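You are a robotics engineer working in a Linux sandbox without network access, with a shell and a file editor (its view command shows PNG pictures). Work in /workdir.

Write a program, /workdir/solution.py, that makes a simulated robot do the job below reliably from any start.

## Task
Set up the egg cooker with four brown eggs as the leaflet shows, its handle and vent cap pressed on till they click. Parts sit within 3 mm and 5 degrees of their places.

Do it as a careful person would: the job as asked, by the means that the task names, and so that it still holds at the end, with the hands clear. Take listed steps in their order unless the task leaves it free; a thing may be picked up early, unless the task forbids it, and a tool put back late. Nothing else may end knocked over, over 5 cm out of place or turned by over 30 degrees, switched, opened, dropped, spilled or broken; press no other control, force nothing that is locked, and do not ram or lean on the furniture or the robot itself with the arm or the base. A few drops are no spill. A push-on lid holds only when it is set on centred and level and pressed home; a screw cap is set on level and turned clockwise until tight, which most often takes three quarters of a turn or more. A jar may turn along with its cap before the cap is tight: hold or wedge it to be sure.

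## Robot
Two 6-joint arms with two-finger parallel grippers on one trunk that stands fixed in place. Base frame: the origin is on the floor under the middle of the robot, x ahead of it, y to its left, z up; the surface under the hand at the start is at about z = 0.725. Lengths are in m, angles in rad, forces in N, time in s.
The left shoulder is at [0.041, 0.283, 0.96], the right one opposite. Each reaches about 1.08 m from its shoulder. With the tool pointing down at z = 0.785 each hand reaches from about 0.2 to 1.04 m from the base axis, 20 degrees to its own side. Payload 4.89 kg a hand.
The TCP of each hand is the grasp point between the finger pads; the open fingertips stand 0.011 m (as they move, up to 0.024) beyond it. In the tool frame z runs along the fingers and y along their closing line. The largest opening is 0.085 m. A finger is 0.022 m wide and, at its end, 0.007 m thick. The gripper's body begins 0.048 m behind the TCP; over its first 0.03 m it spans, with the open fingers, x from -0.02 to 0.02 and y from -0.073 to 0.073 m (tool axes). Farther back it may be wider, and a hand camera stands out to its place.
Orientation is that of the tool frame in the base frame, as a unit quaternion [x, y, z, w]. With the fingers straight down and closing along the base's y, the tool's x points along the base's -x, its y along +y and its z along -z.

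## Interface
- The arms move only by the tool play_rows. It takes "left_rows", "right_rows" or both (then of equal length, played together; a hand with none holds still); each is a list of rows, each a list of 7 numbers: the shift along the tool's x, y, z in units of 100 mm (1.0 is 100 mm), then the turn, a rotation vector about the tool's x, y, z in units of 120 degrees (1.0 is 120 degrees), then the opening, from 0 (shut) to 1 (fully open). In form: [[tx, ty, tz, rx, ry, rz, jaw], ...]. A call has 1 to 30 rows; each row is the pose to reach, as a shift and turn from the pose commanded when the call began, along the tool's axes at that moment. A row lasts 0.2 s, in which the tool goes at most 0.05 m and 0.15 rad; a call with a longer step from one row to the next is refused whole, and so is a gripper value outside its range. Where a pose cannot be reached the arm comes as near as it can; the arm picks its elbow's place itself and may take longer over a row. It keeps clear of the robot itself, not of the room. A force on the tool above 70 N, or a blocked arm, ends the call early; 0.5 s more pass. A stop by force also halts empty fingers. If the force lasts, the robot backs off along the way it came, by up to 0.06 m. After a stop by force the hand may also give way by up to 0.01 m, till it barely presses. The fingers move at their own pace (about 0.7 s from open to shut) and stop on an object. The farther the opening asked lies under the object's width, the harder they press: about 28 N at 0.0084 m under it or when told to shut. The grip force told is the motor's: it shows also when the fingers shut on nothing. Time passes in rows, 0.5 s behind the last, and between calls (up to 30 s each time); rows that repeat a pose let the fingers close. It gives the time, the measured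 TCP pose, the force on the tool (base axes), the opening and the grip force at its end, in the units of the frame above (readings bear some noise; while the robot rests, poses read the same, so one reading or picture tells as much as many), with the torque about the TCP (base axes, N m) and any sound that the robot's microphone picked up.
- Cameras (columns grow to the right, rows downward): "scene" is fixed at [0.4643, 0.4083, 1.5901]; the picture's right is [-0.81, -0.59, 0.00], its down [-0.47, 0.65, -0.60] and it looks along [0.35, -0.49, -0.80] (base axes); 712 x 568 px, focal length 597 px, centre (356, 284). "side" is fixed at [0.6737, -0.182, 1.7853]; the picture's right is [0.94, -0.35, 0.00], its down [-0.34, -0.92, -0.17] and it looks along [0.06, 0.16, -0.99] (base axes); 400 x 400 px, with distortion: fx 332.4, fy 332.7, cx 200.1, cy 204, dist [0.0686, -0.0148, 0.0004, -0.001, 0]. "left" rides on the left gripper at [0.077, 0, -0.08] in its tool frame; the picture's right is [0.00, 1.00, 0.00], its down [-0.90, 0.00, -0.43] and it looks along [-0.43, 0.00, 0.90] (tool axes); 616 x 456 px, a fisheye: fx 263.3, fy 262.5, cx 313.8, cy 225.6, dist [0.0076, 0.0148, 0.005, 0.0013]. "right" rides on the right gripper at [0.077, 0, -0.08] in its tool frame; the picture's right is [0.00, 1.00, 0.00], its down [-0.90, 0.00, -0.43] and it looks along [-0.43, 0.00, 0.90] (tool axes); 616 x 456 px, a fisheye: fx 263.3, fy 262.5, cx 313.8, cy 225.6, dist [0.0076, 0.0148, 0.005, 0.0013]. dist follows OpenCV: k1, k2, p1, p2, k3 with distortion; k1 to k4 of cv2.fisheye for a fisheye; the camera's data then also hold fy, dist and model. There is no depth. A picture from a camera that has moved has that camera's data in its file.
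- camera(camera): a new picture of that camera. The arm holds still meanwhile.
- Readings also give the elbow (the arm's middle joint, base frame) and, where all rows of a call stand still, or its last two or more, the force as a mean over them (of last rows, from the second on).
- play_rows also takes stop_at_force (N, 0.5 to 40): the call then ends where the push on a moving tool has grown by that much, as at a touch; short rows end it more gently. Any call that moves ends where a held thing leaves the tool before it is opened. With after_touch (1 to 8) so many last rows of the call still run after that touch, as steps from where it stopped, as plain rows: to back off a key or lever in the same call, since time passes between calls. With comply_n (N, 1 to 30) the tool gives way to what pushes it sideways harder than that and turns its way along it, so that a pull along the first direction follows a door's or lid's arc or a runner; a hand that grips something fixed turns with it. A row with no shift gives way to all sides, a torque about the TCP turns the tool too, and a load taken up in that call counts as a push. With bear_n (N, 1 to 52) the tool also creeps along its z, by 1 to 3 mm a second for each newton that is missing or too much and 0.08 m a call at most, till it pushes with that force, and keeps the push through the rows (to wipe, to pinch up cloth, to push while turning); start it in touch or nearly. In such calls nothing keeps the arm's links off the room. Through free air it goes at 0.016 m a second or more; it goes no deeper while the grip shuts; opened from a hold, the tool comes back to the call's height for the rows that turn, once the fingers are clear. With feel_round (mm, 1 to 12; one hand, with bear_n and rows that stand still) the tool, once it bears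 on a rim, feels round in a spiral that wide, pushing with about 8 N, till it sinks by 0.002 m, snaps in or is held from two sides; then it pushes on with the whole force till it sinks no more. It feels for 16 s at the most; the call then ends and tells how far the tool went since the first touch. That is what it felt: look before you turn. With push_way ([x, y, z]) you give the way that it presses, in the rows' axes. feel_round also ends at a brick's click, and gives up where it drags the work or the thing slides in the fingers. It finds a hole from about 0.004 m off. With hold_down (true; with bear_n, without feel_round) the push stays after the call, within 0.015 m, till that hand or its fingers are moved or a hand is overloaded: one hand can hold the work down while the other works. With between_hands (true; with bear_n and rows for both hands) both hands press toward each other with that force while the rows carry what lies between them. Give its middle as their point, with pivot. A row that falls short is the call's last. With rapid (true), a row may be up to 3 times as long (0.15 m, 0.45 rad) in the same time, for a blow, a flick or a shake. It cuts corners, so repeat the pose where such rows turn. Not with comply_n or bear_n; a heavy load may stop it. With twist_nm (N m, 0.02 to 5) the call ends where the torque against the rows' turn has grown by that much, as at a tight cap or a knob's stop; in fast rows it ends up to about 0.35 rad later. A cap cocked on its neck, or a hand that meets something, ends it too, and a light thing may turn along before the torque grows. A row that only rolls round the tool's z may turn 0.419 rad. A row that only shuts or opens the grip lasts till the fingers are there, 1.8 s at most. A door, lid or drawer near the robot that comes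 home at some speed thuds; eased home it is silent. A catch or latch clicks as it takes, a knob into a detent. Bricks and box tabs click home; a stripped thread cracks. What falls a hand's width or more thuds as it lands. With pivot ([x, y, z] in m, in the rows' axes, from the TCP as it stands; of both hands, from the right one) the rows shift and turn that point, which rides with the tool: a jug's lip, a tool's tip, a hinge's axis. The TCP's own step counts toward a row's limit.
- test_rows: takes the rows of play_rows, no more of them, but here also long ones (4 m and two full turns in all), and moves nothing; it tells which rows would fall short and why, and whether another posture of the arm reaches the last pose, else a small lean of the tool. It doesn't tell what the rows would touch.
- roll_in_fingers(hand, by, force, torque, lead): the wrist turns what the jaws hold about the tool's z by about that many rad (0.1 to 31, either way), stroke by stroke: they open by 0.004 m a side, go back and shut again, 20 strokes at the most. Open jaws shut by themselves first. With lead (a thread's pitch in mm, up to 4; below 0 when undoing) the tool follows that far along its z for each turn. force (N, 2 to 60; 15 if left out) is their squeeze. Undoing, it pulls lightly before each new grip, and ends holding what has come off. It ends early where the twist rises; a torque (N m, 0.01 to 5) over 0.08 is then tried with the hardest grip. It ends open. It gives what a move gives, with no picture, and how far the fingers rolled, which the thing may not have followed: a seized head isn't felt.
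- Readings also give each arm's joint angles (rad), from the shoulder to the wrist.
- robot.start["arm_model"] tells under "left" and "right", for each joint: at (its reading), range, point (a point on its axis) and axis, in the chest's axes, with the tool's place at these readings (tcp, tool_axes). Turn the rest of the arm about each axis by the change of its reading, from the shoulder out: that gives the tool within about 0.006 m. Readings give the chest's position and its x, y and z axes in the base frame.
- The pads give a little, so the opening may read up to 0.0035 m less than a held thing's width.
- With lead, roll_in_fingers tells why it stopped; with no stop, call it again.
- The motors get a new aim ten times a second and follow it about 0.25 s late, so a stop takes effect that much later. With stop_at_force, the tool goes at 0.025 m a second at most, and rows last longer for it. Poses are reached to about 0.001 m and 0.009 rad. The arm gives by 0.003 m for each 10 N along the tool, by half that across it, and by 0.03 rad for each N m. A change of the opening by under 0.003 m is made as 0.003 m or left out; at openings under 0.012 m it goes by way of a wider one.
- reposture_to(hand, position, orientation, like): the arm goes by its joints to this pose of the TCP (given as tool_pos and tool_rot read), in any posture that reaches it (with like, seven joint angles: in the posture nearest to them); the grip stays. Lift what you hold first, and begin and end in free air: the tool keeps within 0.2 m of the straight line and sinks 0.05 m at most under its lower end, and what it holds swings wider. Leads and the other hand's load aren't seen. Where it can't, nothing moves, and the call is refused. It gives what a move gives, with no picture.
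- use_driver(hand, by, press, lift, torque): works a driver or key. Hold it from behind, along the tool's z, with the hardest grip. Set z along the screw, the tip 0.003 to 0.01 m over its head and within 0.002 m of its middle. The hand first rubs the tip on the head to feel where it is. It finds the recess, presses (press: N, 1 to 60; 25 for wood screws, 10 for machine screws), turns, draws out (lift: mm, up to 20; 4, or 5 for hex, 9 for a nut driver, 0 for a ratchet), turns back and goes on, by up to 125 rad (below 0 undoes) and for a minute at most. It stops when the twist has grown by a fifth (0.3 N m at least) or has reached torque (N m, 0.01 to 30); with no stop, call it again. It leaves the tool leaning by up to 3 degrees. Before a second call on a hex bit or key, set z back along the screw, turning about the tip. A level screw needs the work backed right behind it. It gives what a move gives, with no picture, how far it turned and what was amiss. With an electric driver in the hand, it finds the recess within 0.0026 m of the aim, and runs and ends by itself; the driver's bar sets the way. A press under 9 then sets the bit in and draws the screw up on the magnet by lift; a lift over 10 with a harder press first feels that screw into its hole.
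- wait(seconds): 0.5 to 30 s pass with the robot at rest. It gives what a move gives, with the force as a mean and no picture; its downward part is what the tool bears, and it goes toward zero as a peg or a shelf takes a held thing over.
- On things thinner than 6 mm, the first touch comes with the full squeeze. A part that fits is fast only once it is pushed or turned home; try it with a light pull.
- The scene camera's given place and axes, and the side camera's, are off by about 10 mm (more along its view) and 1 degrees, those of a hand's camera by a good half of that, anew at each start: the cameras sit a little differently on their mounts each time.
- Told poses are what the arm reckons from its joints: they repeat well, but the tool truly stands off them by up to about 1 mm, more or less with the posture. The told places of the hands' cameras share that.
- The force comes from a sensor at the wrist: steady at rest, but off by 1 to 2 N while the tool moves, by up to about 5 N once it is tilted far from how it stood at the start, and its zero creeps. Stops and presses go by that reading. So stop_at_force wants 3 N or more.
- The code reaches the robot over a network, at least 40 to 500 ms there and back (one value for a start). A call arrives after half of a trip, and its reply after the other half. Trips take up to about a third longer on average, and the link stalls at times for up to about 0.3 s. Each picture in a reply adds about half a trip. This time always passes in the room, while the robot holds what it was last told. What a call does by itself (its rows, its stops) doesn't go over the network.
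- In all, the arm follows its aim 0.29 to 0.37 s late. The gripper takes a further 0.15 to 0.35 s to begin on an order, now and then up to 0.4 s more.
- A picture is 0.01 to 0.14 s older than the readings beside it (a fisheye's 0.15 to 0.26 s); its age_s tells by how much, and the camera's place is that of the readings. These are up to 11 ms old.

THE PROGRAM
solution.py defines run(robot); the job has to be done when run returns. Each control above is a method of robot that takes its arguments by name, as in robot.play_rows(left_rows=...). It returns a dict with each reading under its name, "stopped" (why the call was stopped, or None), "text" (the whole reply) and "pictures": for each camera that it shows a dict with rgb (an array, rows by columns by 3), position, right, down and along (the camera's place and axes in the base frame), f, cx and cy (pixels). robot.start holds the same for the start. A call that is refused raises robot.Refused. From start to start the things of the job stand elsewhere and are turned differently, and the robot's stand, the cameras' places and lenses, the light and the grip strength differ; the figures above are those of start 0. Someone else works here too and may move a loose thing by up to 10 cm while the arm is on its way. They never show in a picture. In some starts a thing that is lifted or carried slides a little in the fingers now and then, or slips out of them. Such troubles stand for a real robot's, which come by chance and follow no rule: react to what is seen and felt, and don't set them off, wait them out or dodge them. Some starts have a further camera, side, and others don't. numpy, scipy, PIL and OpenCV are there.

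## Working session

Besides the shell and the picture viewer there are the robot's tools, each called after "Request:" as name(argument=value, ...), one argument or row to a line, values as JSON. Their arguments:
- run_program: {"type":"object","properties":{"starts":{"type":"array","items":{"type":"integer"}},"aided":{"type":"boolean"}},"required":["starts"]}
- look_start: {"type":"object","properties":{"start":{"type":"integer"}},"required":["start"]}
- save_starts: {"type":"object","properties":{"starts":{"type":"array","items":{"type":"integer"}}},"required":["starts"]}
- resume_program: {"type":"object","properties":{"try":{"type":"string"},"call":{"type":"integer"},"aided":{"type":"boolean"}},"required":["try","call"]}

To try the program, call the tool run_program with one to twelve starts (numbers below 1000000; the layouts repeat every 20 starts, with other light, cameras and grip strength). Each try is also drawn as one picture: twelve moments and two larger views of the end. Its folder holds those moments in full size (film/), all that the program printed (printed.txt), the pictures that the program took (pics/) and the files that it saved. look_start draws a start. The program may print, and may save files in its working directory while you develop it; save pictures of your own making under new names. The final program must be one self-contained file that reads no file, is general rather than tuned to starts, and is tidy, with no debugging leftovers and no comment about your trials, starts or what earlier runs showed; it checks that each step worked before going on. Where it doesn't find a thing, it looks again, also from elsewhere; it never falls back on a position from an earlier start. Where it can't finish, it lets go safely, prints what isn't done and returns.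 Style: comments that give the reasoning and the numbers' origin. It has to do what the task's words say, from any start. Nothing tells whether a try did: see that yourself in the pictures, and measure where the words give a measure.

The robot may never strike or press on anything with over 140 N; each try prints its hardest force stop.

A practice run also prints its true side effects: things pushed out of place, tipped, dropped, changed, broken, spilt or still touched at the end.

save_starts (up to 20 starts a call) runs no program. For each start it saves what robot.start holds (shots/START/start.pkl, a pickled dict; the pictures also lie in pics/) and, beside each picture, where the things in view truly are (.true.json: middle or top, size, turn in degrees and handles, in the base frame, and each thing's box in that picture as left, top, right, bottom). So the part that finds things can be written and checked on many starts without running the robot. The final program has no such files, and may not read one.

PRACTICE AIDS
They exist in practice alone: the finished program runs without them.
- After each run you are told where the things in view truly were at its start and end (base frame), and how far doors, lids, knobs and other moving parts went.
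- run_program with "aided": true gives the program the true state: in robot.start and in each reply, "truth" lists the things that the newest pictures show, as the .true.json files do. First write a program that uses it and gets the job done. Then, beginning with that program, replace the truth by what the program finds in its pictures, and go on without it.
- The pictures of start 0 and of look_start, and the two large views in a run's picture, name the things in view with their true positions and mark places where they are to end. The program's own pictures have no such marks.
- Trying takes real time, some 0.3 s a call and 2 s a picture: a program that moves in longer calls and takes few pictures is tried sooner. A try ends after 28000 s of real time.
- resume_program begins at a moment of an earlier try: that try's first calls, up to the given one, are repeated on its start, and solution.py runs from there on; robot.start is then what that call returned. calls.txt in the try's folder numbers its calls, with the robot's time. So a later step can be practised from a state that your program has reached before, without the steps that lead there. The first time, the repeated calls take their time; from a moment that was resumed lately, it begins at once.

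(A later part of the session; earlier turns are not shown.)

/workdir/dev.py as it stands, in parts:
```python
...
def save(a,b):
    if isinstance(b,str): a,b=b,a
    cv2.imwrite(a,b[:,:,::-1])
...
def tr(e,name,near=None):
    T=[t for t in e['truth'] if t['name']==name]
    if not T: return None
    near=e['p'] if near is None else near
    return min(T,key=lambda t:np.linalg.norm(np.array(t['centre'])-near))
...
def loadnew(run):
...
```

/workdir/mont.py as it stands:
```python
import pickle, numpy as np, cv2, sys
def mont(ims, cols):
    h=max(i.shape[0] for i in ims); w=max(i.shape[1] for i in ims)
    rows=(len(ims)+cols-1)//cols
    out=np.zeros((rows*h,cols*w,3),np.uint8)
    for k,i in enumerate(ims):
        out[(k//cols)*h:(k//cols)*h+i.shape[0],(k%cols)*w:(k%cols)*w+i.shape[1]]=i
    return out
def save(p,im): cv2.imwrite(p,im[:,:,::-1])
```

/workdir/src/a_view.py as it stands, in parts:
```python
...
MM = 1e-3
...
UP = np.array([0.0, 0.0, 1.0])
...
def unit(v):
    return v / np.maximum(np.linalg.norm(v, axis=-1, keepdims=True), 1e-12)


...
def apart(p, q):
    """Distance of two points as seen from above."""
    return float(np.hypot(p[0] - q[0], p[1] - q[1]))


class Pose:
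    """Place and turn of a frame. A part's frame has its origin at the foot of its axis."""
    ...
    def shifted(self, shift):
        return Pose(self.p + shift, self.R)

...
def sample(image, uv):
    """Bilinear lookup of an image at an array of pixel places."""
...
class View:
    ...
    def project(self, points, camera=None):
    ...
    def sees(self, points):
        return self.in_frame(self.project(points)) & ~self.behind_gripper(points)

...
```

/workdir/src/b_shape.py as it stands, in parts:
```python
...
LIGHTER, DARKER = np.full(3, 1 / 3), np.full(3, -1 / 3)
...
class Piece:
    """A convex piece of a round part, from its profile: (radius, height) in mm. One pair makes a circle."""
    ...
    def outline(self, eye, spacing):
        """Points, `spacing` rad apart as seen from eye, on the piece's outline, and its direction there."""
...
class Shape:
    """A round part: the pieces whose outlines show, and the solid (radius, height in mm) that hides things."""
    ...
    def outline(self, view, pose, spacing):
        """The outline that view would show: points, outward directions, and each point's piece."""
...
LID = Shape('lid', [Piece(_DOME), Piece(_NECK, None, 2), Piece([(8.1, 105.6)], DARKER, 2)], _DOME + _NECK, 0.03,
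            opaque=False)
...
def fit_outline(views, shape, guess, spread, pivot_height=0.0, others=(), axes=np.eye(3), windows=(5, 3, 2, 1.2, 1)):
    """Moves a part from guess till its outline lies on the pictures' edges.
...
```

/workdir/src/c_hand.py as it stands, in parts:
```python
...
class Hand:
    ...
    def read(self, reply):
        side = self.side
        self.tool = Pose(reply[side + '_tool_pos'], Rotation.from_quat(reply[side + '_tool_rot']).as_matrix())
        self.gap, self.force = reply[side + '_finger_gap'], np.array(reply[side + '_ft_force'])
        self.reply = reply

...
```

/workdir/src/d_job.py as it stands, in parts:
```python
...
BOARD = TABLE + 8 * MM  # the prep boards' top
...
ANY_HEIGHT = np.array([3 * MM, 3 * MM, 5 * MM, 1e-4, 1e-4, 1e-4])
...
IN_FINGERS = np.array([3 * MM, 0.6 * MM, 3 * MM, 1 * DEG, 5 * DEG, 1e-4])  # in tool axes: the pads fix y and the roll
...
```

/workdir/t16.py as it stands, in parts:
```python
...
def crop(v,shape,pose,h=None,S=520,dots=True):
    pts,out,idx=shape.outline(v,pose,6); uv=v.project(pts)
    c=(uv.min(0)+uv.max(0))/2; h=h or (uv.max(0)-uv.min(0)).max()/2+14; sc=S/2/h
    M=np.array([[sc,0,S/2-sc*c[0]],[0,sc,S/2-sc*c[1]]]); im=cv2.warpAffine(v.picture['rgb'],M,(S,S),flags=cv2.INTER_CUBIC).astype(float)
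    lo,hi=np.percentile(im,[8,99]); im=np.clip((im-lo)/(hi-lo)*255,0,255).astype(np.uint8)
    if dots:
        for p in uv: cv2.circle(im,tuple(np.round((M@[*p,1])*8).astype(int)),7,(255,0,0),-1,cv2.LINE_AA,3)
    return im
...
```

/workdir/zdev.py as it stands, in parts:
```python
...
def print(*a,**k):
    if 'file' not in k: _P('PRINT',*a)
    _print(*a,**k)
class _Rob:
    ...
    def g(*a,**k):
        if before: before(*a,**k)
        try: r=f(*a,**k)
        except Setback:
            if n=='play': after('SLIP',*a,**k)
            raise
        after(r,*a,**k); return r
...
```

```bash
cd /workdir; S='s/ +/ /g; s/lean\[-?0.0 -?0.0\] //'; for s in 1 4 6; do echo == $s; grep -B3 -A0 SLIP runs/012_start$s/trace.txt | grep -E 'play' | sed -E "$S" | cut -c1-150; done; echo; awk '$1>474 && $1<503' runs/012_start6/trace.txt | grep -E 'scan|fit|dots' | sed -E "$S" | cut -c1-170
```

```text
== 1
 63.5 play l 1 [881.2 205.4 764.8] e [-0.0 0.0 0.6] F [0.2 0.7 1.0] gap 18.0 
 65.6 play l 6 [880.8 205.2 784.4] e [-0.4 -0.2 -0.0] F [0.2 0.5 -1.1] gap 18.0 
 67.3 play l 6 [881.5 205.3 838.3] e [0.4 -0.0 -0.4] F [0.1 0.8 0.3] gap 0.0 SLIP 
 403.4 play r 1 [826.9 -292.5 848.9] e [-0.2 0.1 0.2] F [-0.4 0.1 0.2] gap 24.8 
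 405.4 play r 6 [827.0 -292.9 868.7] e [-0.0 -0.3 -0.1] F [0.0 0.3 -1.9] gap 24.8 
 407.7 play r 11 [827.3 -292.7 957.0] e [0.3 -0.0 -24.1] F [-0.4 0.2 0.3] gap 0.0 SLIP 
 425.7 play r 1 [826.6 -292.2 848.7] e [-0.3 0.0 0.3] F [-0.5 -0.1 0.0] gap 24.4 
 427.9 play r 6 [826.7 -292.4 868.7] e [-0.1 -0.2 0.2] F [-0.6 0.4 -0.3] gap 0.0 SLIP 
 596.2 play r 2 [784.9 -32.8 913.4] e [-0.2 0.9 0.8] F [0.1 -5.4 2.9] gap 31.6 
 597.6 play r 3 [784.5 -30.1 924.9] e [-0.5 3.3 -1.3] F [-0.7 0.5 -1.4] gap 31.6 
 600.5 play r 12 [681.0 -292.6 926.0] e [13.9 33.4 1.1] F [-0.4 1.0 -0.9] gap 0.0 SLIP 
== 4
 249.0 play l 1 [755.6 190.7 783.1] e [0.2 0.0 0.4] F [-1.6 -0.7 3.0] gap 41.3 
 251.1 play l 6 [755.4 190.4 803.1] e [-0.1 -0.3 0.3] F [-0.9 -1.8 0.5] gap 36.8 SLIP 
 284.4 play l 1 [755.5 189.7 782.7] e [0.2 0.2 0.1] F [-1.3 0.5 0.3] gap 41.3 
 286.3 play l 6 [755.6 189.4 802.6] e [0.2 -0.2 -0.0] F [-1.4 -0.1 -0.7] gap 41.3 
 288.3 play l 10 [754.8 189.4 884.6] e [-0.7 -0.1 -22.5] F [-0.8 -0.3 -1.0] gap 37.8 SLIP 
== 6
 367.0 play r 1 [821.8 -330.0 848.6] e [0.1 -0.1 -0.2] F [-0.4 0.5 0.3] gap 24.0 
 369.0 play r 6 [821.6 -330.0 868.6] e [-0.2 -0.1 -0.1] F [-0.2 0.5 -1.3] gap 24.0 
 371.5 play r 11 [821.5 -330.0 975.1] e [-0.2 -0.1 -5.4] F [0.2 0.4 -0.4] gap 0.0 SLIP 
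 386.5 play r 1 [821.2 -330.5 849.1] e [-0.0 -0.2 0.1] F [0.1 0.6 0.3] gap 23.6 
 388.3 play r 6 [821.2 -330.5 868.8] e [-0.0 -0.1 -0.2] F [0.6 -0.1 0.1] gap 0.0 SLIP 
 471.4 play r 6 [683.8 -417.7 786.1] e [-0.2 0.0 0.1] F [0.2 0.5 -0.1] gap 31.6 
 475.0 play r 14 [683.1 -417.4 931.3] e [-0.9 0.3 -0.2] F [-1.0 0.3 -0.9] gap 31.6 
 476.8 play r 14 [710.6 -293.0 931.3] e [-52.1 -231.6 -0.0] F [-0.2 0.5 -0.1] gap 0.0 SLIP ['heard: thud']

 479.9 scan cap 104 [698 -358]0.77 [610 -300]0.27 [654 -466]0.25 [498 -292]0.22 [864 -536]0.18
 490.5 scan cap 106 [698 -358]0.71
 490.5 fit cap [106] sup 0.89 seen 1.00 [697.5 -356.6 733.0] yaw 0.0 | err[0.5 0.4 0.0] ttilt 0 tyaw 12
 490.5 dots 106 12 [697.5 -356.6 732.9] yaw -0.0 | err[0.5 0.4 -0.1] ttilt 0 tyaw 12
 490.5 fit cap [105, 106] sup 0.83 seen 1.00 [697.1 -356.6 733.5] lean[0.6 0.0] yaw -0.0 | err[0.3 0.4 0.5] ttilt 0 tyaw 12
 490.5 dots 106 12 [696.4 -357.1 733.7] lean[1.5 1.4] yaw -0.4 | err[-0.3 0.1 0.7] ttilt 0 tyaw 12
 492.3 fit cap [107] sup 0.88 seen 1.00 [696.8 -357.5 733.7] lean[1.5 1.4] yaw -0.4 | err[0.1 -0.2 0.7] ttilt 0 tyaw 12
 492.3 dots 107 12 [696.3 -357.5 733.8] lean[1.5 1.4] yaw -0.3 | err[-0.4 -0.2 0.8] ttilt 0 tyaw 12
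 495.1 fit cap [108] sup 0.91 seen 1.00 [696.9 -357.4 733.7] lean[1.5 1.4] yaw -0.3 | err[0.2 -0.1 0.7] ttilt 0 tyaw 12
 495.1 dots 108 12 [696.3 -357.6 733.6] lean[1.5 1.4] yaw -0.2 | err[-0.4 -0.3 0.6] ttilt 0 tyaw 12
```

```bash
cd /workdir; cat > touches.py <<'E'
import re,sys,glob,collections
D=collections.defaultdict(list)
for pre in sys.argv[1:]:
  for r in sorted(glob.glob('runs/'+pre+'*')):
    L=open(r+'/trace.txt').read().split('\n'); 
    for i,l in enumerate(L):
        if "'stop_at_force': 3.5}" in l and 'gap 0.0' not in l:
            ez=float(re.search(r' e \[\S+ \S+ (\S+)\]',l).group(1))
            nxt=[m for m in L[i+1:i+14] if 'HOLD' in m]
            if not nxt: continue
            nm=nxt[0].split()[2]; m=re.search(r'err\[\S+ \S+ (\S+)\]',nxt[0])
            D[nm].append((round(ez-5,1),m and float(m.group(1))))
for k,v in D.items(): print(k,' '.join(f'{a}({b})' for a,b in sorted(v,key=lambda t:t[0])))
E
python3 touches.py 010 011 012; S='s/ +/ /g; s/lean\[-?0.0 -?0.0\] //'; awk '$1>388 && $1<453' runs/012_start16/trace.txt | grep -E 'play|HOLD|DOWN' | sed -E "$S" | cut -c1-150
```

```text
rack -0.2(0.2) 0.0(0.5) 0.0(0.1) 0.1(0.1) 0.1(0.0) 0.1(0.2) 0.2(0.1) 0.2(0.1) 0.4(0.2) 0.4(0.2) 0.4(0.5) 0.4(0.2) 0.4(-0.4) 0.4(0.5) 0.4(0.3) 0.5(0.1) 0.6(0.6) 0.6(0.1) 0.6(0.4) 0.7(0.8) 0.8(0.7) 0.9(0.7)
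handle -0.3(-2.0) 0.8(-0.0) 1.8(-0.2) 1.9(0.6) 2.6(1.4) 3.6(2.9) 8.8(-1.1) 8.9(0.5) 8.9(-0.6) 9.4(0.3) 9.5(3.0) 10.6(0.6) 10.7(0.5) 10.8(0.5)
egg -1.8(-1.3) -1.0(-0.8) -1.0(-0.5) -0.9(-0.7) -0.7(-0.8) -0.6(-0.2) -0.5(-0.2) -0.5(-0.3) -0.4(-0.4) -0.4(-0.3) -0.2(0.1) -0.2(0.1) -0.2(0.1) -0.1(0.2) -0.1(-0.2) -0.1(0.1) -0.1(-0.2) 0.0(-0.1) 0.0(0.2) 0.0(-0.1) 0.0(-0.7) 0.1(0.1) 0.1(0.2) 0.1(0.3) 0.1(-0.0) 0.1(0.1) 0.2(0.2) 0.2(0.4) 0.2(0.4) 0.3(0.3) 0.3(0.4) 0.3(0.3) 0.3(0.3) 0.3(0.3) 0.3(0.1) 0.4(0.6) 0.4(0.0) 0.4(0.4) 0.4(0.3) 0.5(0.3) 0.5(0.6) 0.5(-1.0) 0.5(0.6) 0.5(0.6) 0.5(-0.9) 0.5(0.6) 0.5(0.3) 0.6(0.2) 0.6(0.5) 0.6(0.6) 0.7(0.3) 0.7(0.5) 0.7(0.3) 0.7(0.7) 0.7(0.5) 0.8(0.6) 0.8(0.7) 0.8(-0.7) 0.8(0.8)
lid -0.9(-2.9) 0.6(0.6) 1.6(1.8) 1.7(1.4) 2.6(0.1) 2.6(2.6) 2.8(2.8) 3.1(3.0) 3.2(3.1) 5.1(2.7) 5.2(-0.4) 6.4(0.4) 6.6(2.6) 6.8(2.7) 6.8(-0.2) 7.4(2.4) 7.4(2.4) 7.7(1.7) 7.7(1.7)
cap -5.5(0.0) -5.1(0.4) -5.0(0.2) -5.0(0.3) -4.8(-0.2) -4.8(0.1) -1.2(-0.6) 0.2(0.5) 0.3(-0.1) 0.7(-0.4) 1.6(-0.3) 1.6(0.7) 2.7(-1.1) 4.9(0.6) 5.1(-0.1) 5.2(0.0) 6.6(-0.4) 6.8(-0.3) 6.9(-0.3) 7.5(-0.6) 7.8(-0.3) 7.9(-0.1) 7.9(-0.1) 8.8(0.7)
 389.2 play r 11 [869.6 -277.4 980.9] e [0.3 0.3 -0.1] F [-0.4 -0.5 -1.7] gap 24.8 
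 392.3 play r 11 [797.9 -12.6 980.4] e [0.5 0.1 -0.5] F [0.3 -0.8 -1.0] gap 24.8 
 392.3 HOLD lid [1.4 0.1 113.4] lean[0.2 0.1] yaw 180.0 | err[-1.0 1.7 2.1] ttilt 0 tyaw 8
 394.2 play r 2 [800.0 -12.7 978.0] e [0.5 0.4 -0.2] F [-0.2 -0.3 -0.7] gap 24.8 
 398.2 play r 9 [799.4 -13.2 907.2] e [-0.1 -0.1 -0.1] F [-0.4 0.2 -0.2] gap 24.8 {'stop_at_force': 4} 
 398.2 HOLD lid [1.4 0.1 113.4] lean[0.2 0.1] yaw 180.0 | err[-0.5 1.1 1.9] ttilt 0 tyaw 8
 401.1 play r 7 [799.6 -13.3 977.8] e [0.1 -0.2 -0.4] F [-0.7 -0.1 -1.2] gap 24.8 
 402.4 play r 2 [799.6 -13.3 978.0] e [0.1 -0.2 -0.2] F [-0.7 0.1 -1.0] gap 24.8 
 402.4 HOLD lid [1.4 0.1 113.4] lean[0.2 0.1] yaw 180.0 | err[-0.3 1.0 2.7] ttilt 0 tyaw 8
 406.9 play r 9 [799.9 -12.7 907.5] e [0.5 0.5 0.2] F [-0.2 0.2 -0.7] gap 24.8 {'stop_at_force': 4} 
 406.9 HOLD lid [1.4 0.1 113.4] lean[0.2 0.1] yaw 180.0 | err[-0.8 1.6 2.2] ttilt 0 tyaw 8
 408.9 play r 2 [799.6 -12.9 904.3] e [-0.0 0.0 -0.0] F [-0.8 0.2 -0.1] gap 24.8 
 410.4 play r 9 [800.1 -13.7 901.7] e [0.5 -0.8 12.4] F [-0.2 -1.4 0.0] gap 24.8 {'stop_at_force': 3.5} STOP 
 410.4 HOLD lid [1.4 0.1 113.4] lean[0.2 0.1] yaw 180.0 | err[-0.8 1.4 2.4] ttilt 0 tyaw 8
 428.4 play r 5 [799.2 -12.6 897.9] e [-0.9 1.1 -3.8] F [-8.6 -5.7 9.5] gap 24.4 {'bear_n': 8, 'feel_round': 5} 
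 429.8 play r 2 [799.8 -12.4 899.0] e [0.6 0.2 1.1] F [-5.2 -3.0 3.2] gap 24.4 
 429.8 HOLD lid [1.4 0.1 113.4] lean[0.2 0.1] yaw 180.0 | err[-0.2 1.9 1.7] ttilt 2 tyaw 12
 429.8 DOWN lid False z [4.7] F [-5.2 -3.0 3.2]
 432.9 play r 8 [801.0 -12.0 978.5] e [1.6 0.5 0.3] F [0.1 -0.2 -0.6] gap 24.4 
 434.2 play r 2 [800.6 -12.3 977.8] e [1.0 0.6 -0.4] F [-0.8 0.3 -1.0] gap 24.4 
 434.2 HOLD lid [1.4 0.1 113.4] lean[0.2 0.1] yaw 180.0 | err[0.2 2.3 2.4] ttilt 1 tyaw 10
 436.1 play r 2 [795.6 -10.9 978.3] e [0.5 0.7 0.1] F [0.1 -0.8 -1.0] gap 24.4 
 440.1 play r 9 [796.0 -11.3 907.8] e [0.9 0.3 0.5] F [0.1 -0.3 -0.5] gap 24.4 {'stop_at_force': 4} 
 440.1 HOLD lid [1.4 0.1 113.4] lean[0.2 0.1] yaw 180.0 | err[0.5 2.3 2.4] ttilt 1 tyaw 10
 443.1 play r 7 [795.8 -11.2 978.1] e [0.4 0.3 -0.2] F [-0.3 -0.3 -0.7] gap 24.4 
 444.4 play r 2 [795.8 -11.2 978.2] e [0.7 0.4 -0.0] F [-0.3 0.0 -0.7] gap 24.4 
 444.4 HOLD lid [1.4 0.1 113.4] lean[0.2 0.1] yaw 180.0 | err[-0.2 2.0 1.9] ttilt 1 tyaw 10
 449.0 play r 9 [795.6 -11.7 907.8] e [0.7 -0.1 0.5] F [-0.2 0.1 -0.2] gap 24.4 {'stop_at_force': 4} 
 449.0 HOLD lid [1.4 0.1 113.4] lean[0.2 0.1] yaw 180.0 | err[0.6 1.5 2.5] ttilt 1 tyaw 10
 451.9 play r 7 [794.9 -11.6 978.4] e [-0.2 0.1 0.2] F [0.0 -0.4 -0.7] gap 24.4 
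```

```bash
cd /workdir; cat dev.py; cat t16.py; grep -n "def draw" -A18 shapes.py; awk '$1>386 && $1<399' runs/012_start16/trace.txt | grep -E 'look|fit' | cut -c1-170
```

```text
import glob,pickle,os,time,sys
for f in sorted(glob.glob('src/[a-e]_*.py')): exec(compile(open(f).read(),f,'exec'))
from mont import mont
def save(a,b):
    if isinstance(b,str): a,b=b,a
    cv2.imwrite(a,b[:,:,::-1])
np.set_printoptions(precision=2,suppress=True,linewidth=200)
c,s=np.cos(np.radians(25.7)),np.sin(np.radians(25.7))
NOM=Pose([0.077,0,-0.08],np.array([[0,1,0],[-c,0,-s],[-s,0,c]]).T)
def mkview(e,mount):
    v=View(e['pic'],Pose(e['p'],camera_axes(e['pic'])@NOM.R.T),mount,e['gap']); v.e=e; return v
def tr(e,name,near=None):
    T=[t for t in e['truth'] if t['name']==name]
    if not T: return None
    near=e['p'] if near is None else near
    return min(T,key=lambda t:np.linalg.norm(np.array(t['centre'])-near))
def tpose(t):
    return Pose([*t['centre'][:2],(t['foot_top_z'][0]+t['centre'][2]-t['size'][2]/2)/2],turn(UP*np.radians(t['yaw']+90)))
def loadrun(run,verbose=False):
    L=pickle.load(open(run+'/log.pkl','rb')); f=run+'/cal.pkl'
    if os.path.exists(f) and not verbose: M={k:Pose(*v) for k,v in pickle.load(open(f,'rb')).items()}
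    else:
        M={}
        for side in ('left','right'):
            E=[e for e in L if e['tag']=='egg rack' and e['side']==side and e['p'][2]<0.9][:3]
            if len(E)<3: continue
            t=tpose(tr(E[0],'egg rack')); t.p[2]=0.733 if side=='left' else 0.775
            t0=time.time(); V=[mkview(e,NOM) for e in E]; r=calibrate(V,NOM,t)
            if r is None: print(run,side,'FAILED',[m and len(m[1]) for m in [match_dots(v,t,0.04,8) for v in V]]); continue
            M[side]=r[0]
            if verbose:
                V=[mkview(e,r[0]) for e in E]
                P=[fit_dots(v,match_dots(v,r[1],0.02,7),np.array([.01,.01,.01,.1,.1,.1])) for v in V]
                print(run[5:],side,(r[0].p-NOM.p)*1e3,Rotation.from_matrix(r[0].R@NOM.R.T).as_rotvec()/DEG,'rack',(r[1].p-t.p)*1e3,round((r[1].yaw-t.yaw)/DEG,1),'views',np.abs([(p.p-r[1].p)*1e3 for p in P]).max(0),round(max(p.tilt for p in P)/DEG,2),round(time.time()-t0,1))
        pickle.dump({k:(v.p,v.R) for k,v in M.items()},open(f,'wb'))
    return [mkview(e,M[e['side']]) for e in L if e['side'] in M]
RUNS=sorted(glob.glob('runs/00[89]*'))
import re
from PIL import Image
def loadnew(run):
    L=pickle.load(open(run+'/log.pkl','rb')); V=[]
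    F=sorted([f for f in glob.glob(run+'/pics/*.png') if '/000_' not in f],key=lambda f:int(os.path.basename(f).split('_')[0]))
    assert len(F)==len(L),(len(F),len(L))
    class Lazy:
        def __len__(s): return len(L)
        def __getitem__(s,i):
            e=L[i]; f=F[i]
            v=View(dict(e['pic'],rgb=np.array(Image.open(f).convert('RGB'))),Pose(e['p'],e['R']),Pose(*e['mount']),e['gap']); v.e=e; v.n=i; return v
    z=Lazy(); z.L=L; return z
from shapes import *
def crop(v,shape,pose,h=None,S=520,dots=True):
    pts,out,idx=shape.outline(v,pose,6); uv=v.project(pts)
    c=(uv.min(0)+uv.max(0))/2; h=h or (uv.max(0)-uv.min(0)).max()/2+14; sc=S/2/h
    M=np.array([[sc,0,S/2-sc*c[0]],[0,sc,S/2-sc*c[1]]]); im=cv2.warpAffine(v.picture['rgb'],M,(S,S),flags=cv2.INTER_CUBIC).astype(float)
    lo,hi=np.percentile(im,[8,99]); im=np.clip((im-lo)/(hi-lo)*255,0,255).astype(np.uint8)
    if dots:
        for p in uv: cv2.circle(im,tuple(np.round((M@[*p,1])*8).astype(int)),7,(255,0,0),-1,cv2.LINE_AA,3)
    return im
if __name__=='__main__':
    V=loadnew('runs/011_start6'); ims=[]
    for i in (81,83,84,87,89):
        v=V[i]; t=tr(v.e,'dome lid'); g=Pose(np.array(t['centre'])-0.053*UP+[0.0003,0.0005,0]); ims.append(crop(v,LID,g))
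    ims.append(crop(v,NECK,g))
    save('v/a.png',mont(ims,3))
26:def draw(v,shape,pose,size=None,sc=3,others=(),edges=True):
27-    pts,out,idx=shape.outline(v,pose,3); uv=v.project(pts)
28-    c=(uv.min(0)+uv.max(0))/2; h=size or (uv.max(0)-uv.min(0)).max()/2+12; sc=200/h
29-    M=np.array([[sc,0,200-sc*c[0]],[0,sc,200-sc*c[1]]]); im=cv2.warpAffine(v.picture['rgb'],M,(400,400),flags=cv2.INTER_CUBIC)
30-    f=find_edges(v,shape,pose,1,others)
31-    if f is not None and edges:
32-        for p,m,q in zip(v.project(f[0]),f[2],f[3]):
33-            cv2.circle(im,tuple(np.round((M@[*p,1])*8).astype(int)),8,(0,0,255) if abs(m)<1 and q>0.3 else (255,0,0),-1,cv2.LINE_AA,3)
34-    return im
35-def old(run):
36-    import rz
37-    L,X=rz.calib(run); V=[]
38-    for e in L:
39-        v=mkview(e,NOM); v.camera=Pose(e['c']['position'],camera_axes(e['c'])); V.append(v)
40-    return V
 392.3   look #82 call 224 right [797.9 -12.6 980.4] yaw -0
 392.3     fit lid [82] sup 0.69 seen 0.73 [799.5 -12.3 865.8] lean[-1.5 0.0] yaw -0.1 | err[1.1 1.7 0.8] ttilt 0 tyaw 8
 392.3     fit lid [82] sup 0.75 seen 0.74 [796.3 -12.3 867.1] lean[-0.1 0.0] yaw -0.1 | err[-0.8 1.7 2.1] ttilt 0 tyaw 8
 392.3     fit base [82] sup 0.85 seen 1.00 [799.7 -15.6 725.1] lean[-0.0 -0.0] yaw -0.0 | err[0.7 1.4 0.1] ttilt 0 tyaw -3
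 398.2   look #83 call 227 right [799.4 -13.2 907.2] yaw -0
 398.2     fit lid [83] sup 0.74 seen 0.74 [797.0 -13.1 793.7] lean[0.4 0.2] yaw -0.1 | err[-0.7 1.0 1.7] ttilt 0 tyaw 8
 398.2     fit lid [83] sup 0.71 seen 0.74 [797.6 -12.9 793.8] lean[-0.1 0.0] yaw -0.1 | err[-0.5 1.2 1.8] ttilt 0 tyaw 8
 398.2     fit base [83] sup 0.56 seen 0.87 [799.5 -15.7 725.0] lean[0.0 0.0] yaw -0.0 | err[0.5 1.3 -0.0] ttilt 0 tyaw -3
```

```bash
cd /workdir; cat > t20.py <<'E'
exec(open('dev.py').read())
V=loadnew('runs/012_start16'); ims=[]
for i in (81,82,83):
    v=V[i]; t=tr(v.e,'dome lid'); g=Pose(np.array(t['centre'])-0.053*UP+[0.0005,0.0012,0]); im=v.picture['rgb'].copy()
    im=cv2.resize(im,None,fx=2,fy=2,interpolation=cv2.INTER_CUBIC)
    pts,out,idx=LID.outline(v,g,8)
    for p in v.project(pts): cv2.circle(im,tuple(np.round((p*2+0.5)*8).astype(int)),8,(255,0,0),-1,cv2.LINE_AA,3)
    ims.append(im[:760,150:1100])
save('v/a.png',np.hstack(ims[1:]))
E
python3 t20.py
```

```text
(no output)
```

View /workdir/v/a.png

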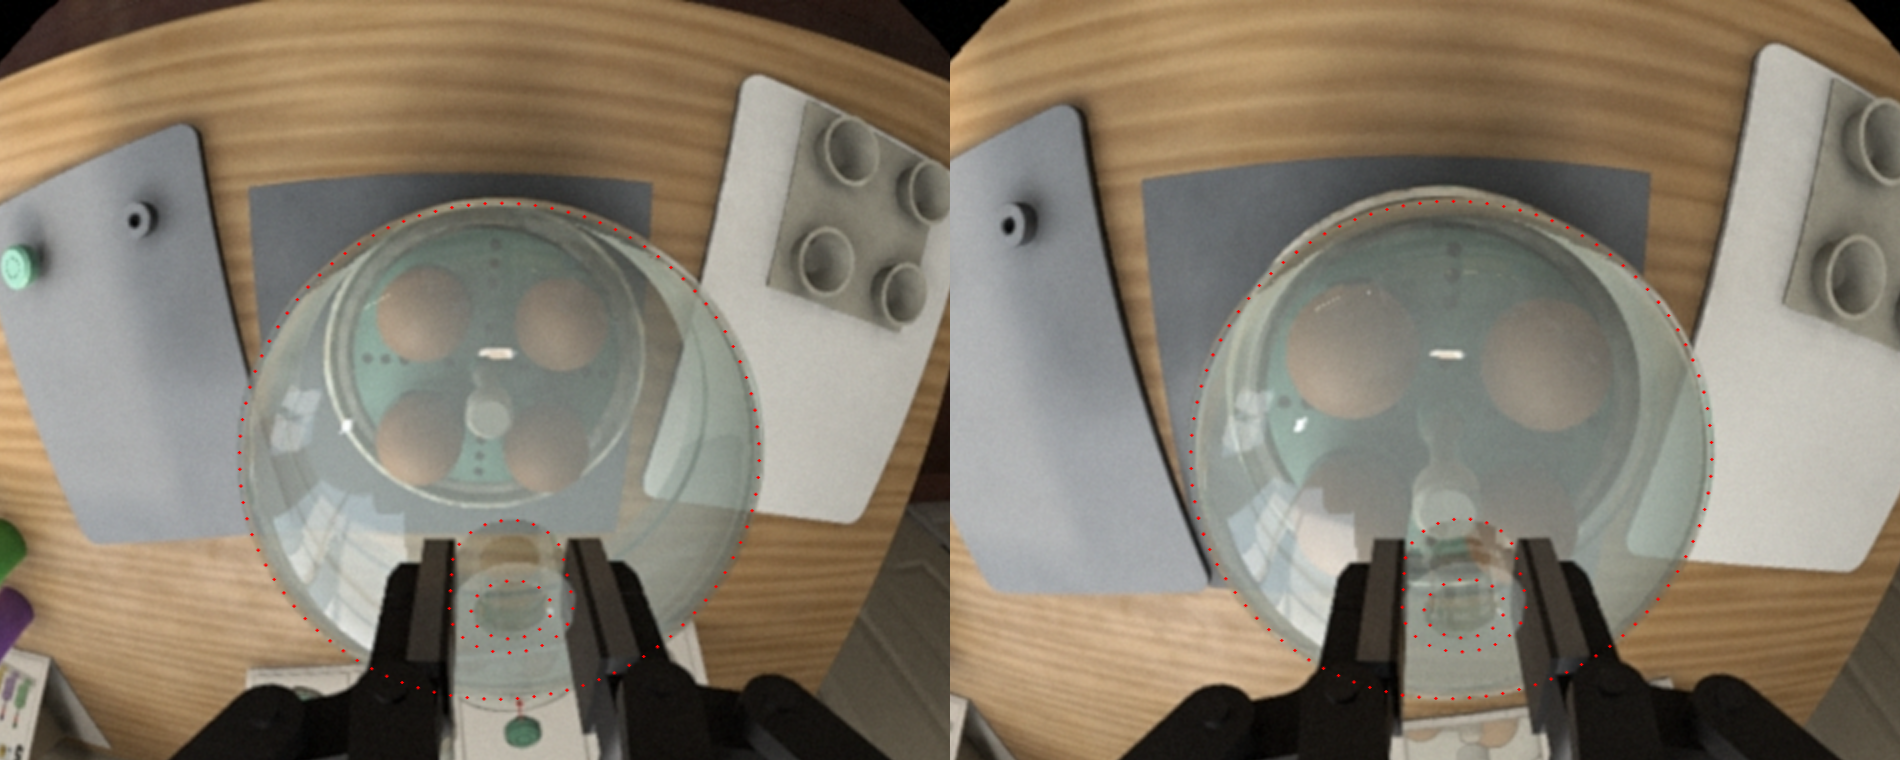

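```bash
cd /workdir; cat > t21.py <<'E'
exec(open('dev.py').read())
import collections
acc=collections.defaultdict(list)
off=np.arange(-5,5.01,0.2)
D=Shape('lid',[Piece(_DOME)],_DOME,0.03,opaque=False)
n=0
for run in sorted(glob.glob('runs/01[012]_*')):
    V=loadnew(run)
    for i,e in enumerate(V.L):
        if e['tag']!='put_lid' or not e['truth']: continue
        t=tr(e,'dome lid')
        if not t or t['tilt']>0 or apart(t['centre'],e['p'])>0.01: continue
        v=V[i]; g=Pose(np.array(t['centre'])-0.053*UP)
        h=e['p'][2]-g.p[2]
        if e['gap']<0.03: g.p[:2]=e['p'][:2]; kind='held'
        elif h<0.12: kind='at'
        else: kind='above'
        if kind!='held': g.p[:2]+=[0.0005,0]
        pts,out,idx=D.outline(v,g,3); k=v.sees(pts+0.004*out)&v.sees(pts-0.004*out); pts,out=pts[k],out[k]
        line=pts[:,None]+off[:,None]*MM*out[:,None]; c=sample(v.log,v.project(line)).mean(-1)
        gr=np.abs(np.gradient(c,axis=1)); gr/=gr.max(1,keepdims=True)+0.004
        for p,q in zip(pts,gr): acc[kind,int((p[2]-g.p[2])*1e3//5*5)].append(q)
        n+=1
print(n)
for k in sorted(acc):
    m=np.mean(acc[k],0); pk=[(round(off[j],1),round(m[j],2)) for j in range(1,len(m)-1) if m[j]>m[j-1] and m[j]>=m[j+1] and m[j]>0.15]
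    if len(acc[k])>60: print(k,len(acc[k]),[(float(a),round(float(b),2)) for a,b in pk])
E
python3 t21.py
```

```text
164
('above', 0) 698 [(-0.4, 0.5), (1.4, 0.39), (3.6, 0.2), (4.2, 0.2)]
('above', 45) 4237 [(-0.6, 0.42), (1.4, 0.36)]
('above', 50) 542 [(-3.2, 0.2), (1.8, 0.44)]
('above', 55) 1922 [(-2.0, 0.27), (0.4, 0.38), (1.4, 0.38)]
('above', 60) 1669 [(-0.4, 0.34), (1.0, 0.35), (1.4, 0.35)]
('above', 65) 3165 [(-4.6, 0.24), (0.6, 0.37)]
('above', 70) 2669 [(-1.8, 0.32), (0.6, 0.41), (4.0, 0.24)]
('at', 0) 168 [(-0.2, 0.44), (0.2, 0.44), (1.6, 0.53)]
('at', 45) 1526 [(0.0, 0.36), (1.4, 0.38), (3.8, 0.19)]
('at', 50) 198 [(-2.8, 0.18), (-1.8, 0.16), (0.4, 0.36), (1.8, 0.44)]
('at', 55) 646 [(-2.0, 0.23), (0.0, 0.39), (2.0, 0.32)]
('at', 60) 526 [(0.0, 0.36), (1.6, 0.33), (4.2, 0.19)]
('at', 65) 696 [(-4.0, 0.22), (-1.8, 0.29), (0.0, 0.37), (1.2, 0.33), (3.0, 0.2)]
('at', 70) 226 [(-3.2, 0.19), (-1.8, 0.4), (-0.2, 0.42), (0.2, 0.42), (2.0, 0.19)]
('at', 80) 970 [(-1.6, 0.34), (0.4, 0.39), (1.8, 0.29), (2.2, 0.29), (3.6, 0.31), (4.2, 0.31)]
('held', 0) 434 [(-0.8, 0.35), (3.6, 0.53)]
('held', 45) 3156 [(-4.4, 0.2), (-2.2, 0.24), (0.0, 0.25), (2.0, 0.51)]
('held', 50) 409 [(-2.2, 0.17), (-0.2, 0.4), (2.0, 0.61)]
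('held', 55) 1444 [(-0.4, 0.39), (1.8, 0.55)]
('held', 60) 1121 [(-0.6, 0.32), (1.6, 0.5)]
('held', 65) 1250 [(-2.4, 0.3), (-0.8, 0.34), (1.0, 0.45), (4.2, 0.17)]
('held', 70) 1137 [(-2.4, 0.28), (-1.0, 0.3), (1.0, 0.48), (3.8, 0.2)]
('held', 80) 757 [(-3.4, 0.2), (0.2, 0.48), (2.2, 0.31), (2.6, 0.31)]
```

```bash
cd /workdir; cat > t22.py <<'E'
exec(open('dev.py').read())
import collections
S=[]
for run in sorted(glob.glob('runs/01[012]_*')):
    V=loadnew(run)
    for i,e in enumerate(V.L):
        if e['tag']!='put_lid' or not e['truth']: continue
        t=tr(e,'dome lid')
        if not t or t['tilt']>0 or apart(t['centre'],e['p'])>0.01: continue
        v=V[i]; g=Pose(np.array(t['centre'])-0.053*UP)
        kind='held' if e['gap']<0.03 else 'stand'
        if kind=='held': g.p[:2]=e['p'][:2]
        else: g.p[:2]+=[0.0005,0]
        if kind=='stand' and abs(g.p[2]-BOARD)<0.002: g.p[2]=BOARD
        S.append([v,g,kind,run[5:],t])
O=np.array([(79.6,0),(79.3,45),(78.2,52),(77,58),(74.5,64.6),(71.4,70.6),(67.1,75.5),(60.2,81.9),(52,86.5),(42,89.4),(30,90.6)])
def normals(O):
    d=np.gradient(O,axis=0); d[0]=O[1]-O[0]; d[1]=[0,1]; return unit(np.c_[d[:,1],-d[:,0]])
def mk(O,wall=2.0):
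    return Shape('lid',[Piece(O),Piece(O-wall*normals(O))],O,0.03,opaque=False)
if __name__=='__main__':
  off=np.arange(-5,5.01,0.1)
  for it in range(4):
    L=mk(O); D=Shape('lid',[Piece(O)],O,0.03,opaque=False); acc=collections.defaultdict(list)
    for s in S[it%2::2]:
        v,g=s[:2]
        f=fit_outline([v],L,g,np.array([1e-3,1e-3,3e-4,1e-4,1e-4,1e-4]),windows=(1.5,1)); g=f.pose
        pts,out,idx=D.outline(v,g,3); k=v.sees(pts+0.004*out)&v.sees(pts-0.004*out); pts,out=pts[k],out[k]
        line=pts[:,None]+off[:,None]*MM*out[:,None]; c=np.exp(sample(v.log,v.project(line))).mean(-1)
        gr=np.abs(ndimage.gaussian_filter1d(c,2,axis=1,order=1)); gr/=gr.max(1,keepdims=True)+0.05
        for p,q in zip(pts,gr):
            z=(p[2]-g.p[2])*1e3; j=np.argmin(np.abs(O[:,1]-z))
            if abs(O[j,1]-z)<2: acc[j].append(q)
    N=normals(O); print('it',it)
    for j in sorted(acc):
        m=np.mean(acc[j],0); w=np.abs(off)<0.9; a=off[w][m[w].argmax()]; w=np.abs(off+2)<0.9; b=off[w][m[w].argmax()]
        print(' ',O[j],len(acc[j]),round(a,1),round(b,1),round(m[np.abs(off)<0.9].max(),2),round(m[w].max(),2),round(np.median(m),2))
        if len(acc[j])>80: O[j]+=N[j]*a*0.8
  print(np.round(O,1).tolist())
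E
python3 t22.py | tail -24
```

```text
  [77. 58.] 2500 -0.0 -1.7 0.58 0.45 0.26
  [74.5 64.6] 1801 0.1 -1.9 0.53 0.43 0.29
  [71.33 70.56] 2933 -0.1 -1.1 0.54 0.4 0.33
  [67.1 75.5] 856 -0.1 -2.0 0.55 0.42 0.34
  [60.2 81.9] 720 -0.1 -2.0 0.5 0.38 0.35
it 2
  [79.84  0.  ] 483 -0.0 -2.1 0.5 0.54 0.28
  [79.14 45.  ] 3779 -0.1 -1.9 0.51 0.49 0.27
  [78.28 52.01] 1765 -0.0 -1.8 0.59 0.51 0.27
  [77. 58.] 2176 -0.0 -1.9 0.54 0.45 0.26
  [74.57 64.63] 2264 -0.0 -1.9 0.54 0.43 0.27
  [71.27 70.51] 2670 -0.0 -2.0 0.53 0.4 0.33
  [67.04 75.44] 728 0.1 -2.0 0.5 0.41 0.34
  [60.15 81.84] 843 -0.0 -2.1 0.56 0.39 0.34
it 3
  [79.84  0.  ] 530 -0.0 -2.2 0.53 0.54 0.25
  [79.06 45.  ] 3453 -0.0 -2.0 0.52 0.48 0.26
  [78.28 52.01] 2035 -0.1 -1.8 0.63 0.48 0.27
  [77. 58.] 2169 -0.0 -1.7 0.59 0.44 0.26
  [74.57 64.63] 2267 -0.0 -2.0 0.53 0.43 0.28
  [71.27 70.51] 2448 -0.1 -1.1 0.54 0.4 0.33
  [67.1 75.5] 1034 -0.0 -2.1 0.55 0.42 0.35
  [60.15 81.84] 696 -0.0 -1.9 0.51 0.38 0.35
[[79.8, 0.0], [79.1, 45.0], [78.2, 52.0], [77.0, 58.0], [74.6, 64.6], [71.2, 70.5], [67.1, 75.5], [60.2, 81.8], [52.0, 86.5], [42.0, 89.4], [30.0, 90.6]]
```

```bash
cd /workdir; cat > t23.py <<'E'
__name__='x'
exec(open('t22.py').read())
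O=np.array([[79.8, 0.0], [79.1, 45.0], [78.2, 52.0], [77.0, 58.0], [74.6, 64.6], [71.2, 70.5], [67.1, 75.5], [60.2, 81.8], [52.0, 86.5], [42.0, 89.4], [30.0, 90.6]])
I=O-2*normals(O); print(np.round(I,1).tolist())
neck=[Piece(_NECK,None,2),Piece([(8.1,105.6)],DARKER,2)]
sol=np.r_[O,_NECK]
M={'old':LID,'outer':Shape('lid',[Piece(O)]+neck,sol,0.03,False),'both':Shape('lid',[Piece(O),Piece(I)]+neck,sol,0.03,False),'both-noneck':Shape('lid',[Piece(O),Piece(I)],sol,0.03,False),'both+rim':Shape('lid',[Piece(O),Piece(I),Piece([(77.8,0)])]+neck,sol,0.03,False)}
g0=np.random.default_rng(0)
for kind in ('held','stand'):
  for name,L in M.items():
    E=[];sup=[]
    g0=np.random.default_rng(0)
    for v,g,k,run,t in S[::2]:
        if k!=kind: continue
        if kind=='held':
            f=fit_outline([v],L,g.shifted(g0.normal(size=3)*[1e-3,3e-4,1.5e-3]),IN_FINGERS*[1,1,1,.01,.01,1],0.094,(),v.tool.R)
        else: f=fit_outline([v],L,g.shifted(g0.normal(size=3)*[1.5e-3,1.5e-3,0]),ANY_HEIGHT,0.094)
        E.append((f.pose.p-g.p)*1e3); sup.append(f.support)
    E=np.array(E); print(kind,name,len(E),'mean',E.mean(0),'sd',E.std(0),'max',np.abs(E).max(0),'sup',np.percentile(sup,[0,10,50]))
E
python3 t23.py
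```

```text
[[77.8, -0.0], [77.1, 45.0], [76.2, 51.7], [75.1, 57.5], [72.8, 63.8], [69.6, 69.4], [65.7, 74.1], [59.0, 80.2], [51.2, 84.7], [41.6, 87.4], [29.8, 88.6]]
held old 28 mean [-0.84 -0.02  1.33] sd [1.02 0.37 1.41] max [2.27 1.02 3.07] sup [0.44 0.61 0.71]
held outer 28 mean [0.04 0.07 0.02] sd [0.47 0.31 0.55] max [1.27 0.93 1.43] sup [0.55 0.69 0.79]
held both 28 mean [-0.26 -0.03  0.47] sd [0.74 0.39 0.94] max [1.92 0.98 2.85] sup [0.47 0.54 0.73]
held both-noneck 28 mean [-0.52  0.01  0.67] sd [0.78 0.55 1.16] max [2.29 1.25 2.94] sup [0.59 0.6  0.68]
held both+rim 28 mean [-0.45 -0.06  0.45] sd [0.74 0.42 1.07] max [1.97 0.97 2.81] sup [0.48 0.5  0.6 ]
stand old 54 mean [-0.25 -0.27  0.4 ] sd [1.05 0.8  1.43] max [3.24 1.98 3.87] sup [0.56 0.59 0.75]
stand outer 54 mean [ 0.67 -0.48 -1.42] sd [1.18 1.06 1.55] max [2.74 3.32 4.31] sup [0.5  0.58 0.78]
stand both 54 mean [ 0.09 -0.25 -0.  ] sd [0.74 0.78 0.53] max [2.26 2.   1.54] sup [0.54 0.65 0.74]
stand both-noneck 54 mean [ 0.14 -0.31 -0.22] sd [0.88 0.8  0.9 ] max [2.24 1.81 2.8 ] sup [0.59 0.62 0.68]
stand both+rim 54 mean [ 0.05 -0.28 -0.05] sd [0.75 0.77 0.59] max [2.32 2.02 1.91] sup [0.45 0.59 0.67]
```

```bash
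cd /workdir; cat > t24.py <<'E'
__name__='x'
exec(open('t22.py').read())
from t16 import crop
O=np.array([[79.8, 0.0], [79.1, 45.0], [78.2, 52.0], [77.0, 58.0], [74.6, 64.6], [71.2, 70.5], [67.1, 75.5], [60.2, 81.8], [52.0, 86.5], [42.0, 89.4], [30.0, 90.6]])
N=Shape('n',[Piece(_NECK),Piece([(8.1,105.6)]),Piece([(12.5,105.6)])],_NECK,0.03,False)
ims=[]
sel=[s for s in S if s[3] in('012_start10','012_start0','011_start14')]
for v,g,k,run,t in sel[:24:2]:
    g=fit_outline([v],mk(O),g,np.array([1e-3,1e-3,3e-4,1e-4,1e-4,1e-4]),windows=(1.5,1)).pose
    ims.append(crop(v,N,g,S=330))
save('v/a.png',mont(ims,4))
E
python3 t24.py
```

```text
(no output)
```

View /workdir/v/a.png

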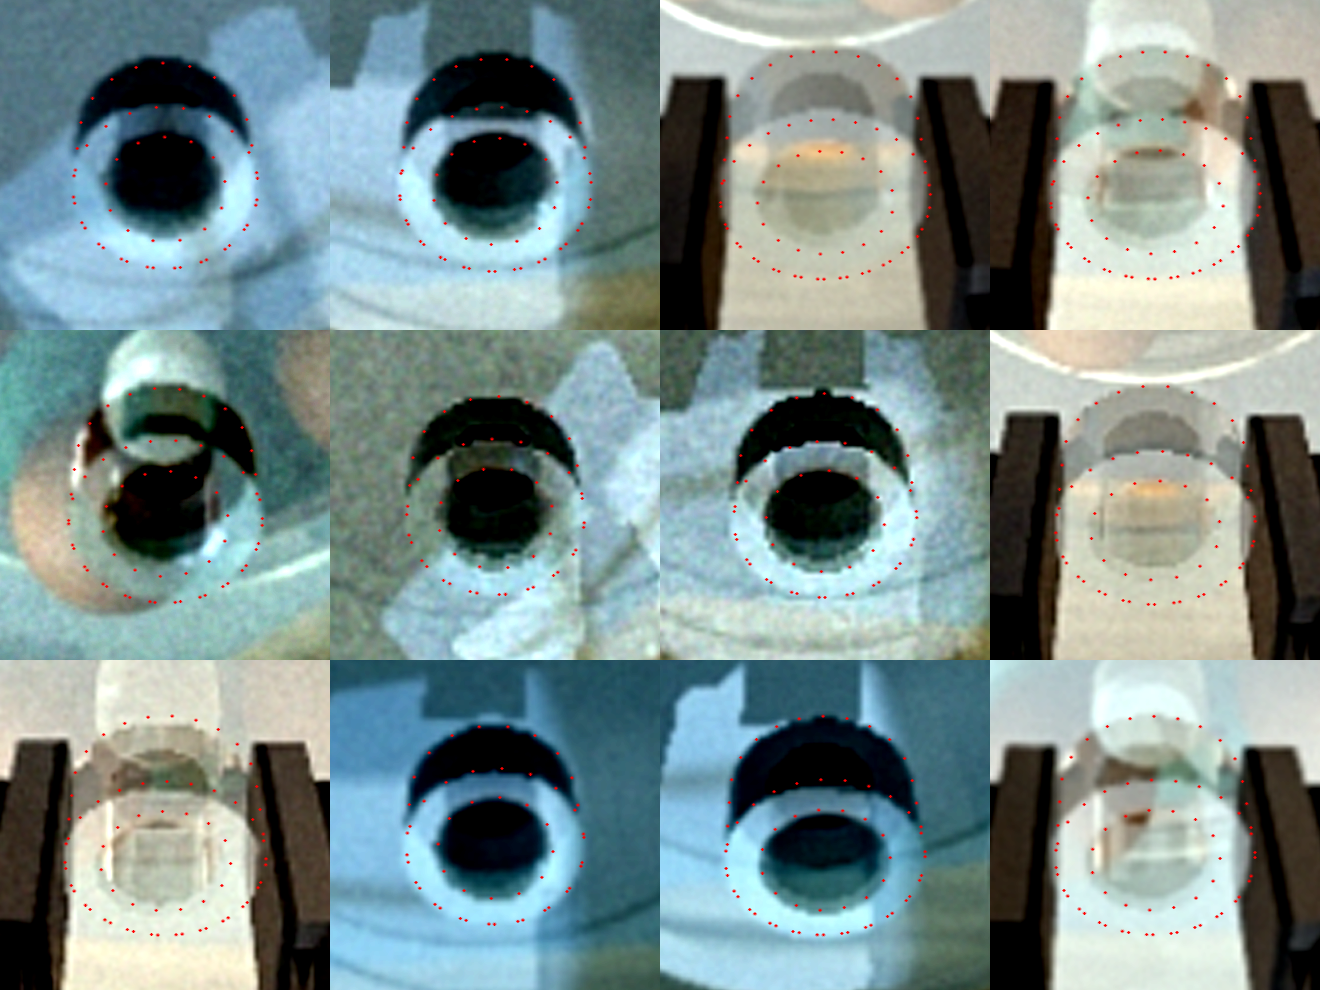

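```bash
cd /workdir; cat > t23.py <<'E'
__name__='x'
exec(open('t22.py').read())
from multiprocessing import Pool
O=np.array([[79.8, 0.0], [79.1, 45.0], [78.2, 52.0], [77.0, 58.0], [74.6, 64.6], [71.2, 70.5], [67.1, 75.5], [60.2, 81.8], [52.0, 86.5], [42.0, 89.4], [30.0, 90.6]])
I=O-2*normals(O); sol=np.r_[O,_NECK]
def sh(wi,bore,top,nw=2): return Shape('lid',[Piece(O)]+([Piece(I,None,wi)] if wi else [])+[Piece(_NECK,None,nw)]+([Piece([bore],DARKER,nw)] if bore else [])+([Piece([(12.5,105.6)],None,top)] if top else []),sol,0.03,False)
C=[(1,(8.1,105.6),0),(0.5,(8.1,105.6),0),(0.5,None,2),(0.5,(7,104),2),(0.5,(7.2,105.6),2),(0.5,(7.5,104.8),2),(0.3,(7.5,104.8),2),(0.5,(7.5,104.8),3,3),(0.5,(7,103),2),(0,(7.5,104.8),2)]
def ev(c):
  L=sh(*c); out=str(c)
  for kind in ('held','stand'):
    E=[];sup=[]; g0=np.random.default_rng(0)
    for v,g,k,run,t in S:
        if k!=kind or (k=='stand' and g.p[2]>0.74): continue
        if kind=='held':
            f=fit_outline([v],L,g.shifted(g0.normal(size=3)*[1e-3,3e-4,1.5e-3]),IN_FINGERS*[1,1,1,.01,.01,1],0.094,(),v.tool.R)
        else: f=fit_outline([v],L,g.shifted(g0.normal(size=3)*[1.5e-3,1.5e-3,0]),ANY_HEIGHT,0.094)
        E.append((f.pose.p-g.p)*1e3); sup.append(f.support)
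    E=np.array(E); out+=f'\n   {kind} {len(E)} mean {E.mean(0)} sd {E.std(0)} max {np.abs(E).max(0)} sup {np.percentile(sup,[0,10,50])}'
  return out
cv2.setNumThreads(0)
for c in C: print(ev(c))
E
nproc; python3 t23.py
```

```text
2
(1, (8.1, 105.6), 0)
   held 56 mean [-0.42  0.01  0.47] sd [0.86 0.35 1.02] max [2.39 0.81 3.71] sup [0.51 0.57 0.71]
   stand 83 mean [ 0.2  -0.17 -0.11] sd [0.57 0.84 0.59] max [1.82 4.13 3.46] sup [0.43 0.68 0.75]
(0.5, (8.1, 105.6), 0)
   held 56 mean [-0.02  0.06  0.09] sd [0.64 0.31 0.69] max [2.13 0.68 2.43] sup [0.57 0.65 0.76]
   stand 83 mean [ 0.35 -0.24 -0.39] sd [0.58 0.94 1.11] max [2.07 4.09 6.21] sup [0.45 0.67 0.76]
(0.5, None, 2)
   held 56 mean [-0.12  0.05  0.06] sd [0.64 0.31 0.97] max [2.17 0.75 3.74] sup [0.43 0.57 0.75]
   stand 83 mean [ 0.39 -0.18 -0.47] sd [0.81 1.2  1.46] max [3.8  6.03 6.12] sup [0.44 0.53 0.77]
(0.5, (7, 104), 2)
   held 56 mean [-0.14  0.08 -0.02] sd [0.65 0.34 0.99] max [2.48 1.38 2.85] sup [0.47 0.6  0.75]
   stand 83 mean [ 0.29 -0.17 -0.46] sd [0.7  1.14 1.2 ] max [2.7  5.96 6.1 ] sup [0.42 0.64 0.76]
(0.5, (7.2, 105.6), 2)
   held 56 mean [-0.1   0.02  0.02] sd [0.71 0.35 0.82] max [2.19 0.85 2.96] sup [0.46 0.6  0.69]
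   stand 83 mean [ 0.32 -0.17 -0.49] sd [0.69 1.14 1.2 ] max [2.5  5.96 6.16] sup [0.41 0.56 0.73]
(0.5, (7.5, 104.8), 2)
   held 56 mean [-0.11  0.04 -0.18] sd [0.62 0.39 0.88] max [2.   1.42 3.49] sup [0.5 0.6 0.7]
   stand 83 mean [ 0.29 -0.18 -0.45] sd [0.67 1.13 1.17] max [2.57 5.91 6.23] sup [0.41 0.65 0.76]
(0.3, (7.5, 104.8), 2)
   held 56 mean [-0.09  0.05 -0.23] sd [0.6  0.38 0.88] max [1.89 1.41 3.5 ] sup [0.5  0.62 0.71]
   stand 83 mean [ 0.46 -0.27 -0.92] sd [0.76 1.21 1.64] max [2.68 5.92 6.21] sup [0.42 0.51 0.76]
(0.5, (7.5, 104.8), 3, 3)
   held 56 mean [-0.12  0.08 -0.38] sd [0.65 0.37 1.14] max [2.07 1.44 3.53] sup [0.46 0.59 0.69]
   stand 83 mean [ 0.3  -0.18 -0.48] sd [0.88 1.2  1.5 ] max [3.81 6.11 6.23] sup [0.41 0.52 0.77]
(0.5, (7, 103), 2)
   held 56 mean [-0.18  0.09 -0.08] sd [0.66 0.37 1.07] max [2.5  1.35 3.73] sup [0.45 0.55 0.7 ]
   stand 83 mean [ 0.31 -0.18 -0.45] sd [0.69 1.11 1.23] max [2.76 5.92 6.12] sup [0.42 0.64 0.75]
(0, (7.5, 104.8), 2)
   held 56 mean [-0.07  0.05 -0.23] sd [0.54 0.35 0.82] max [1.86 1.34 3.52] sup [0.5  0.64 0.72]
   stand 83 mean [ 0.88 -0.35 -1.83] sd [1.11 1.36 2.19] max [4.31 5.91 6.19] sup [0.42 0.51 0.76]
```

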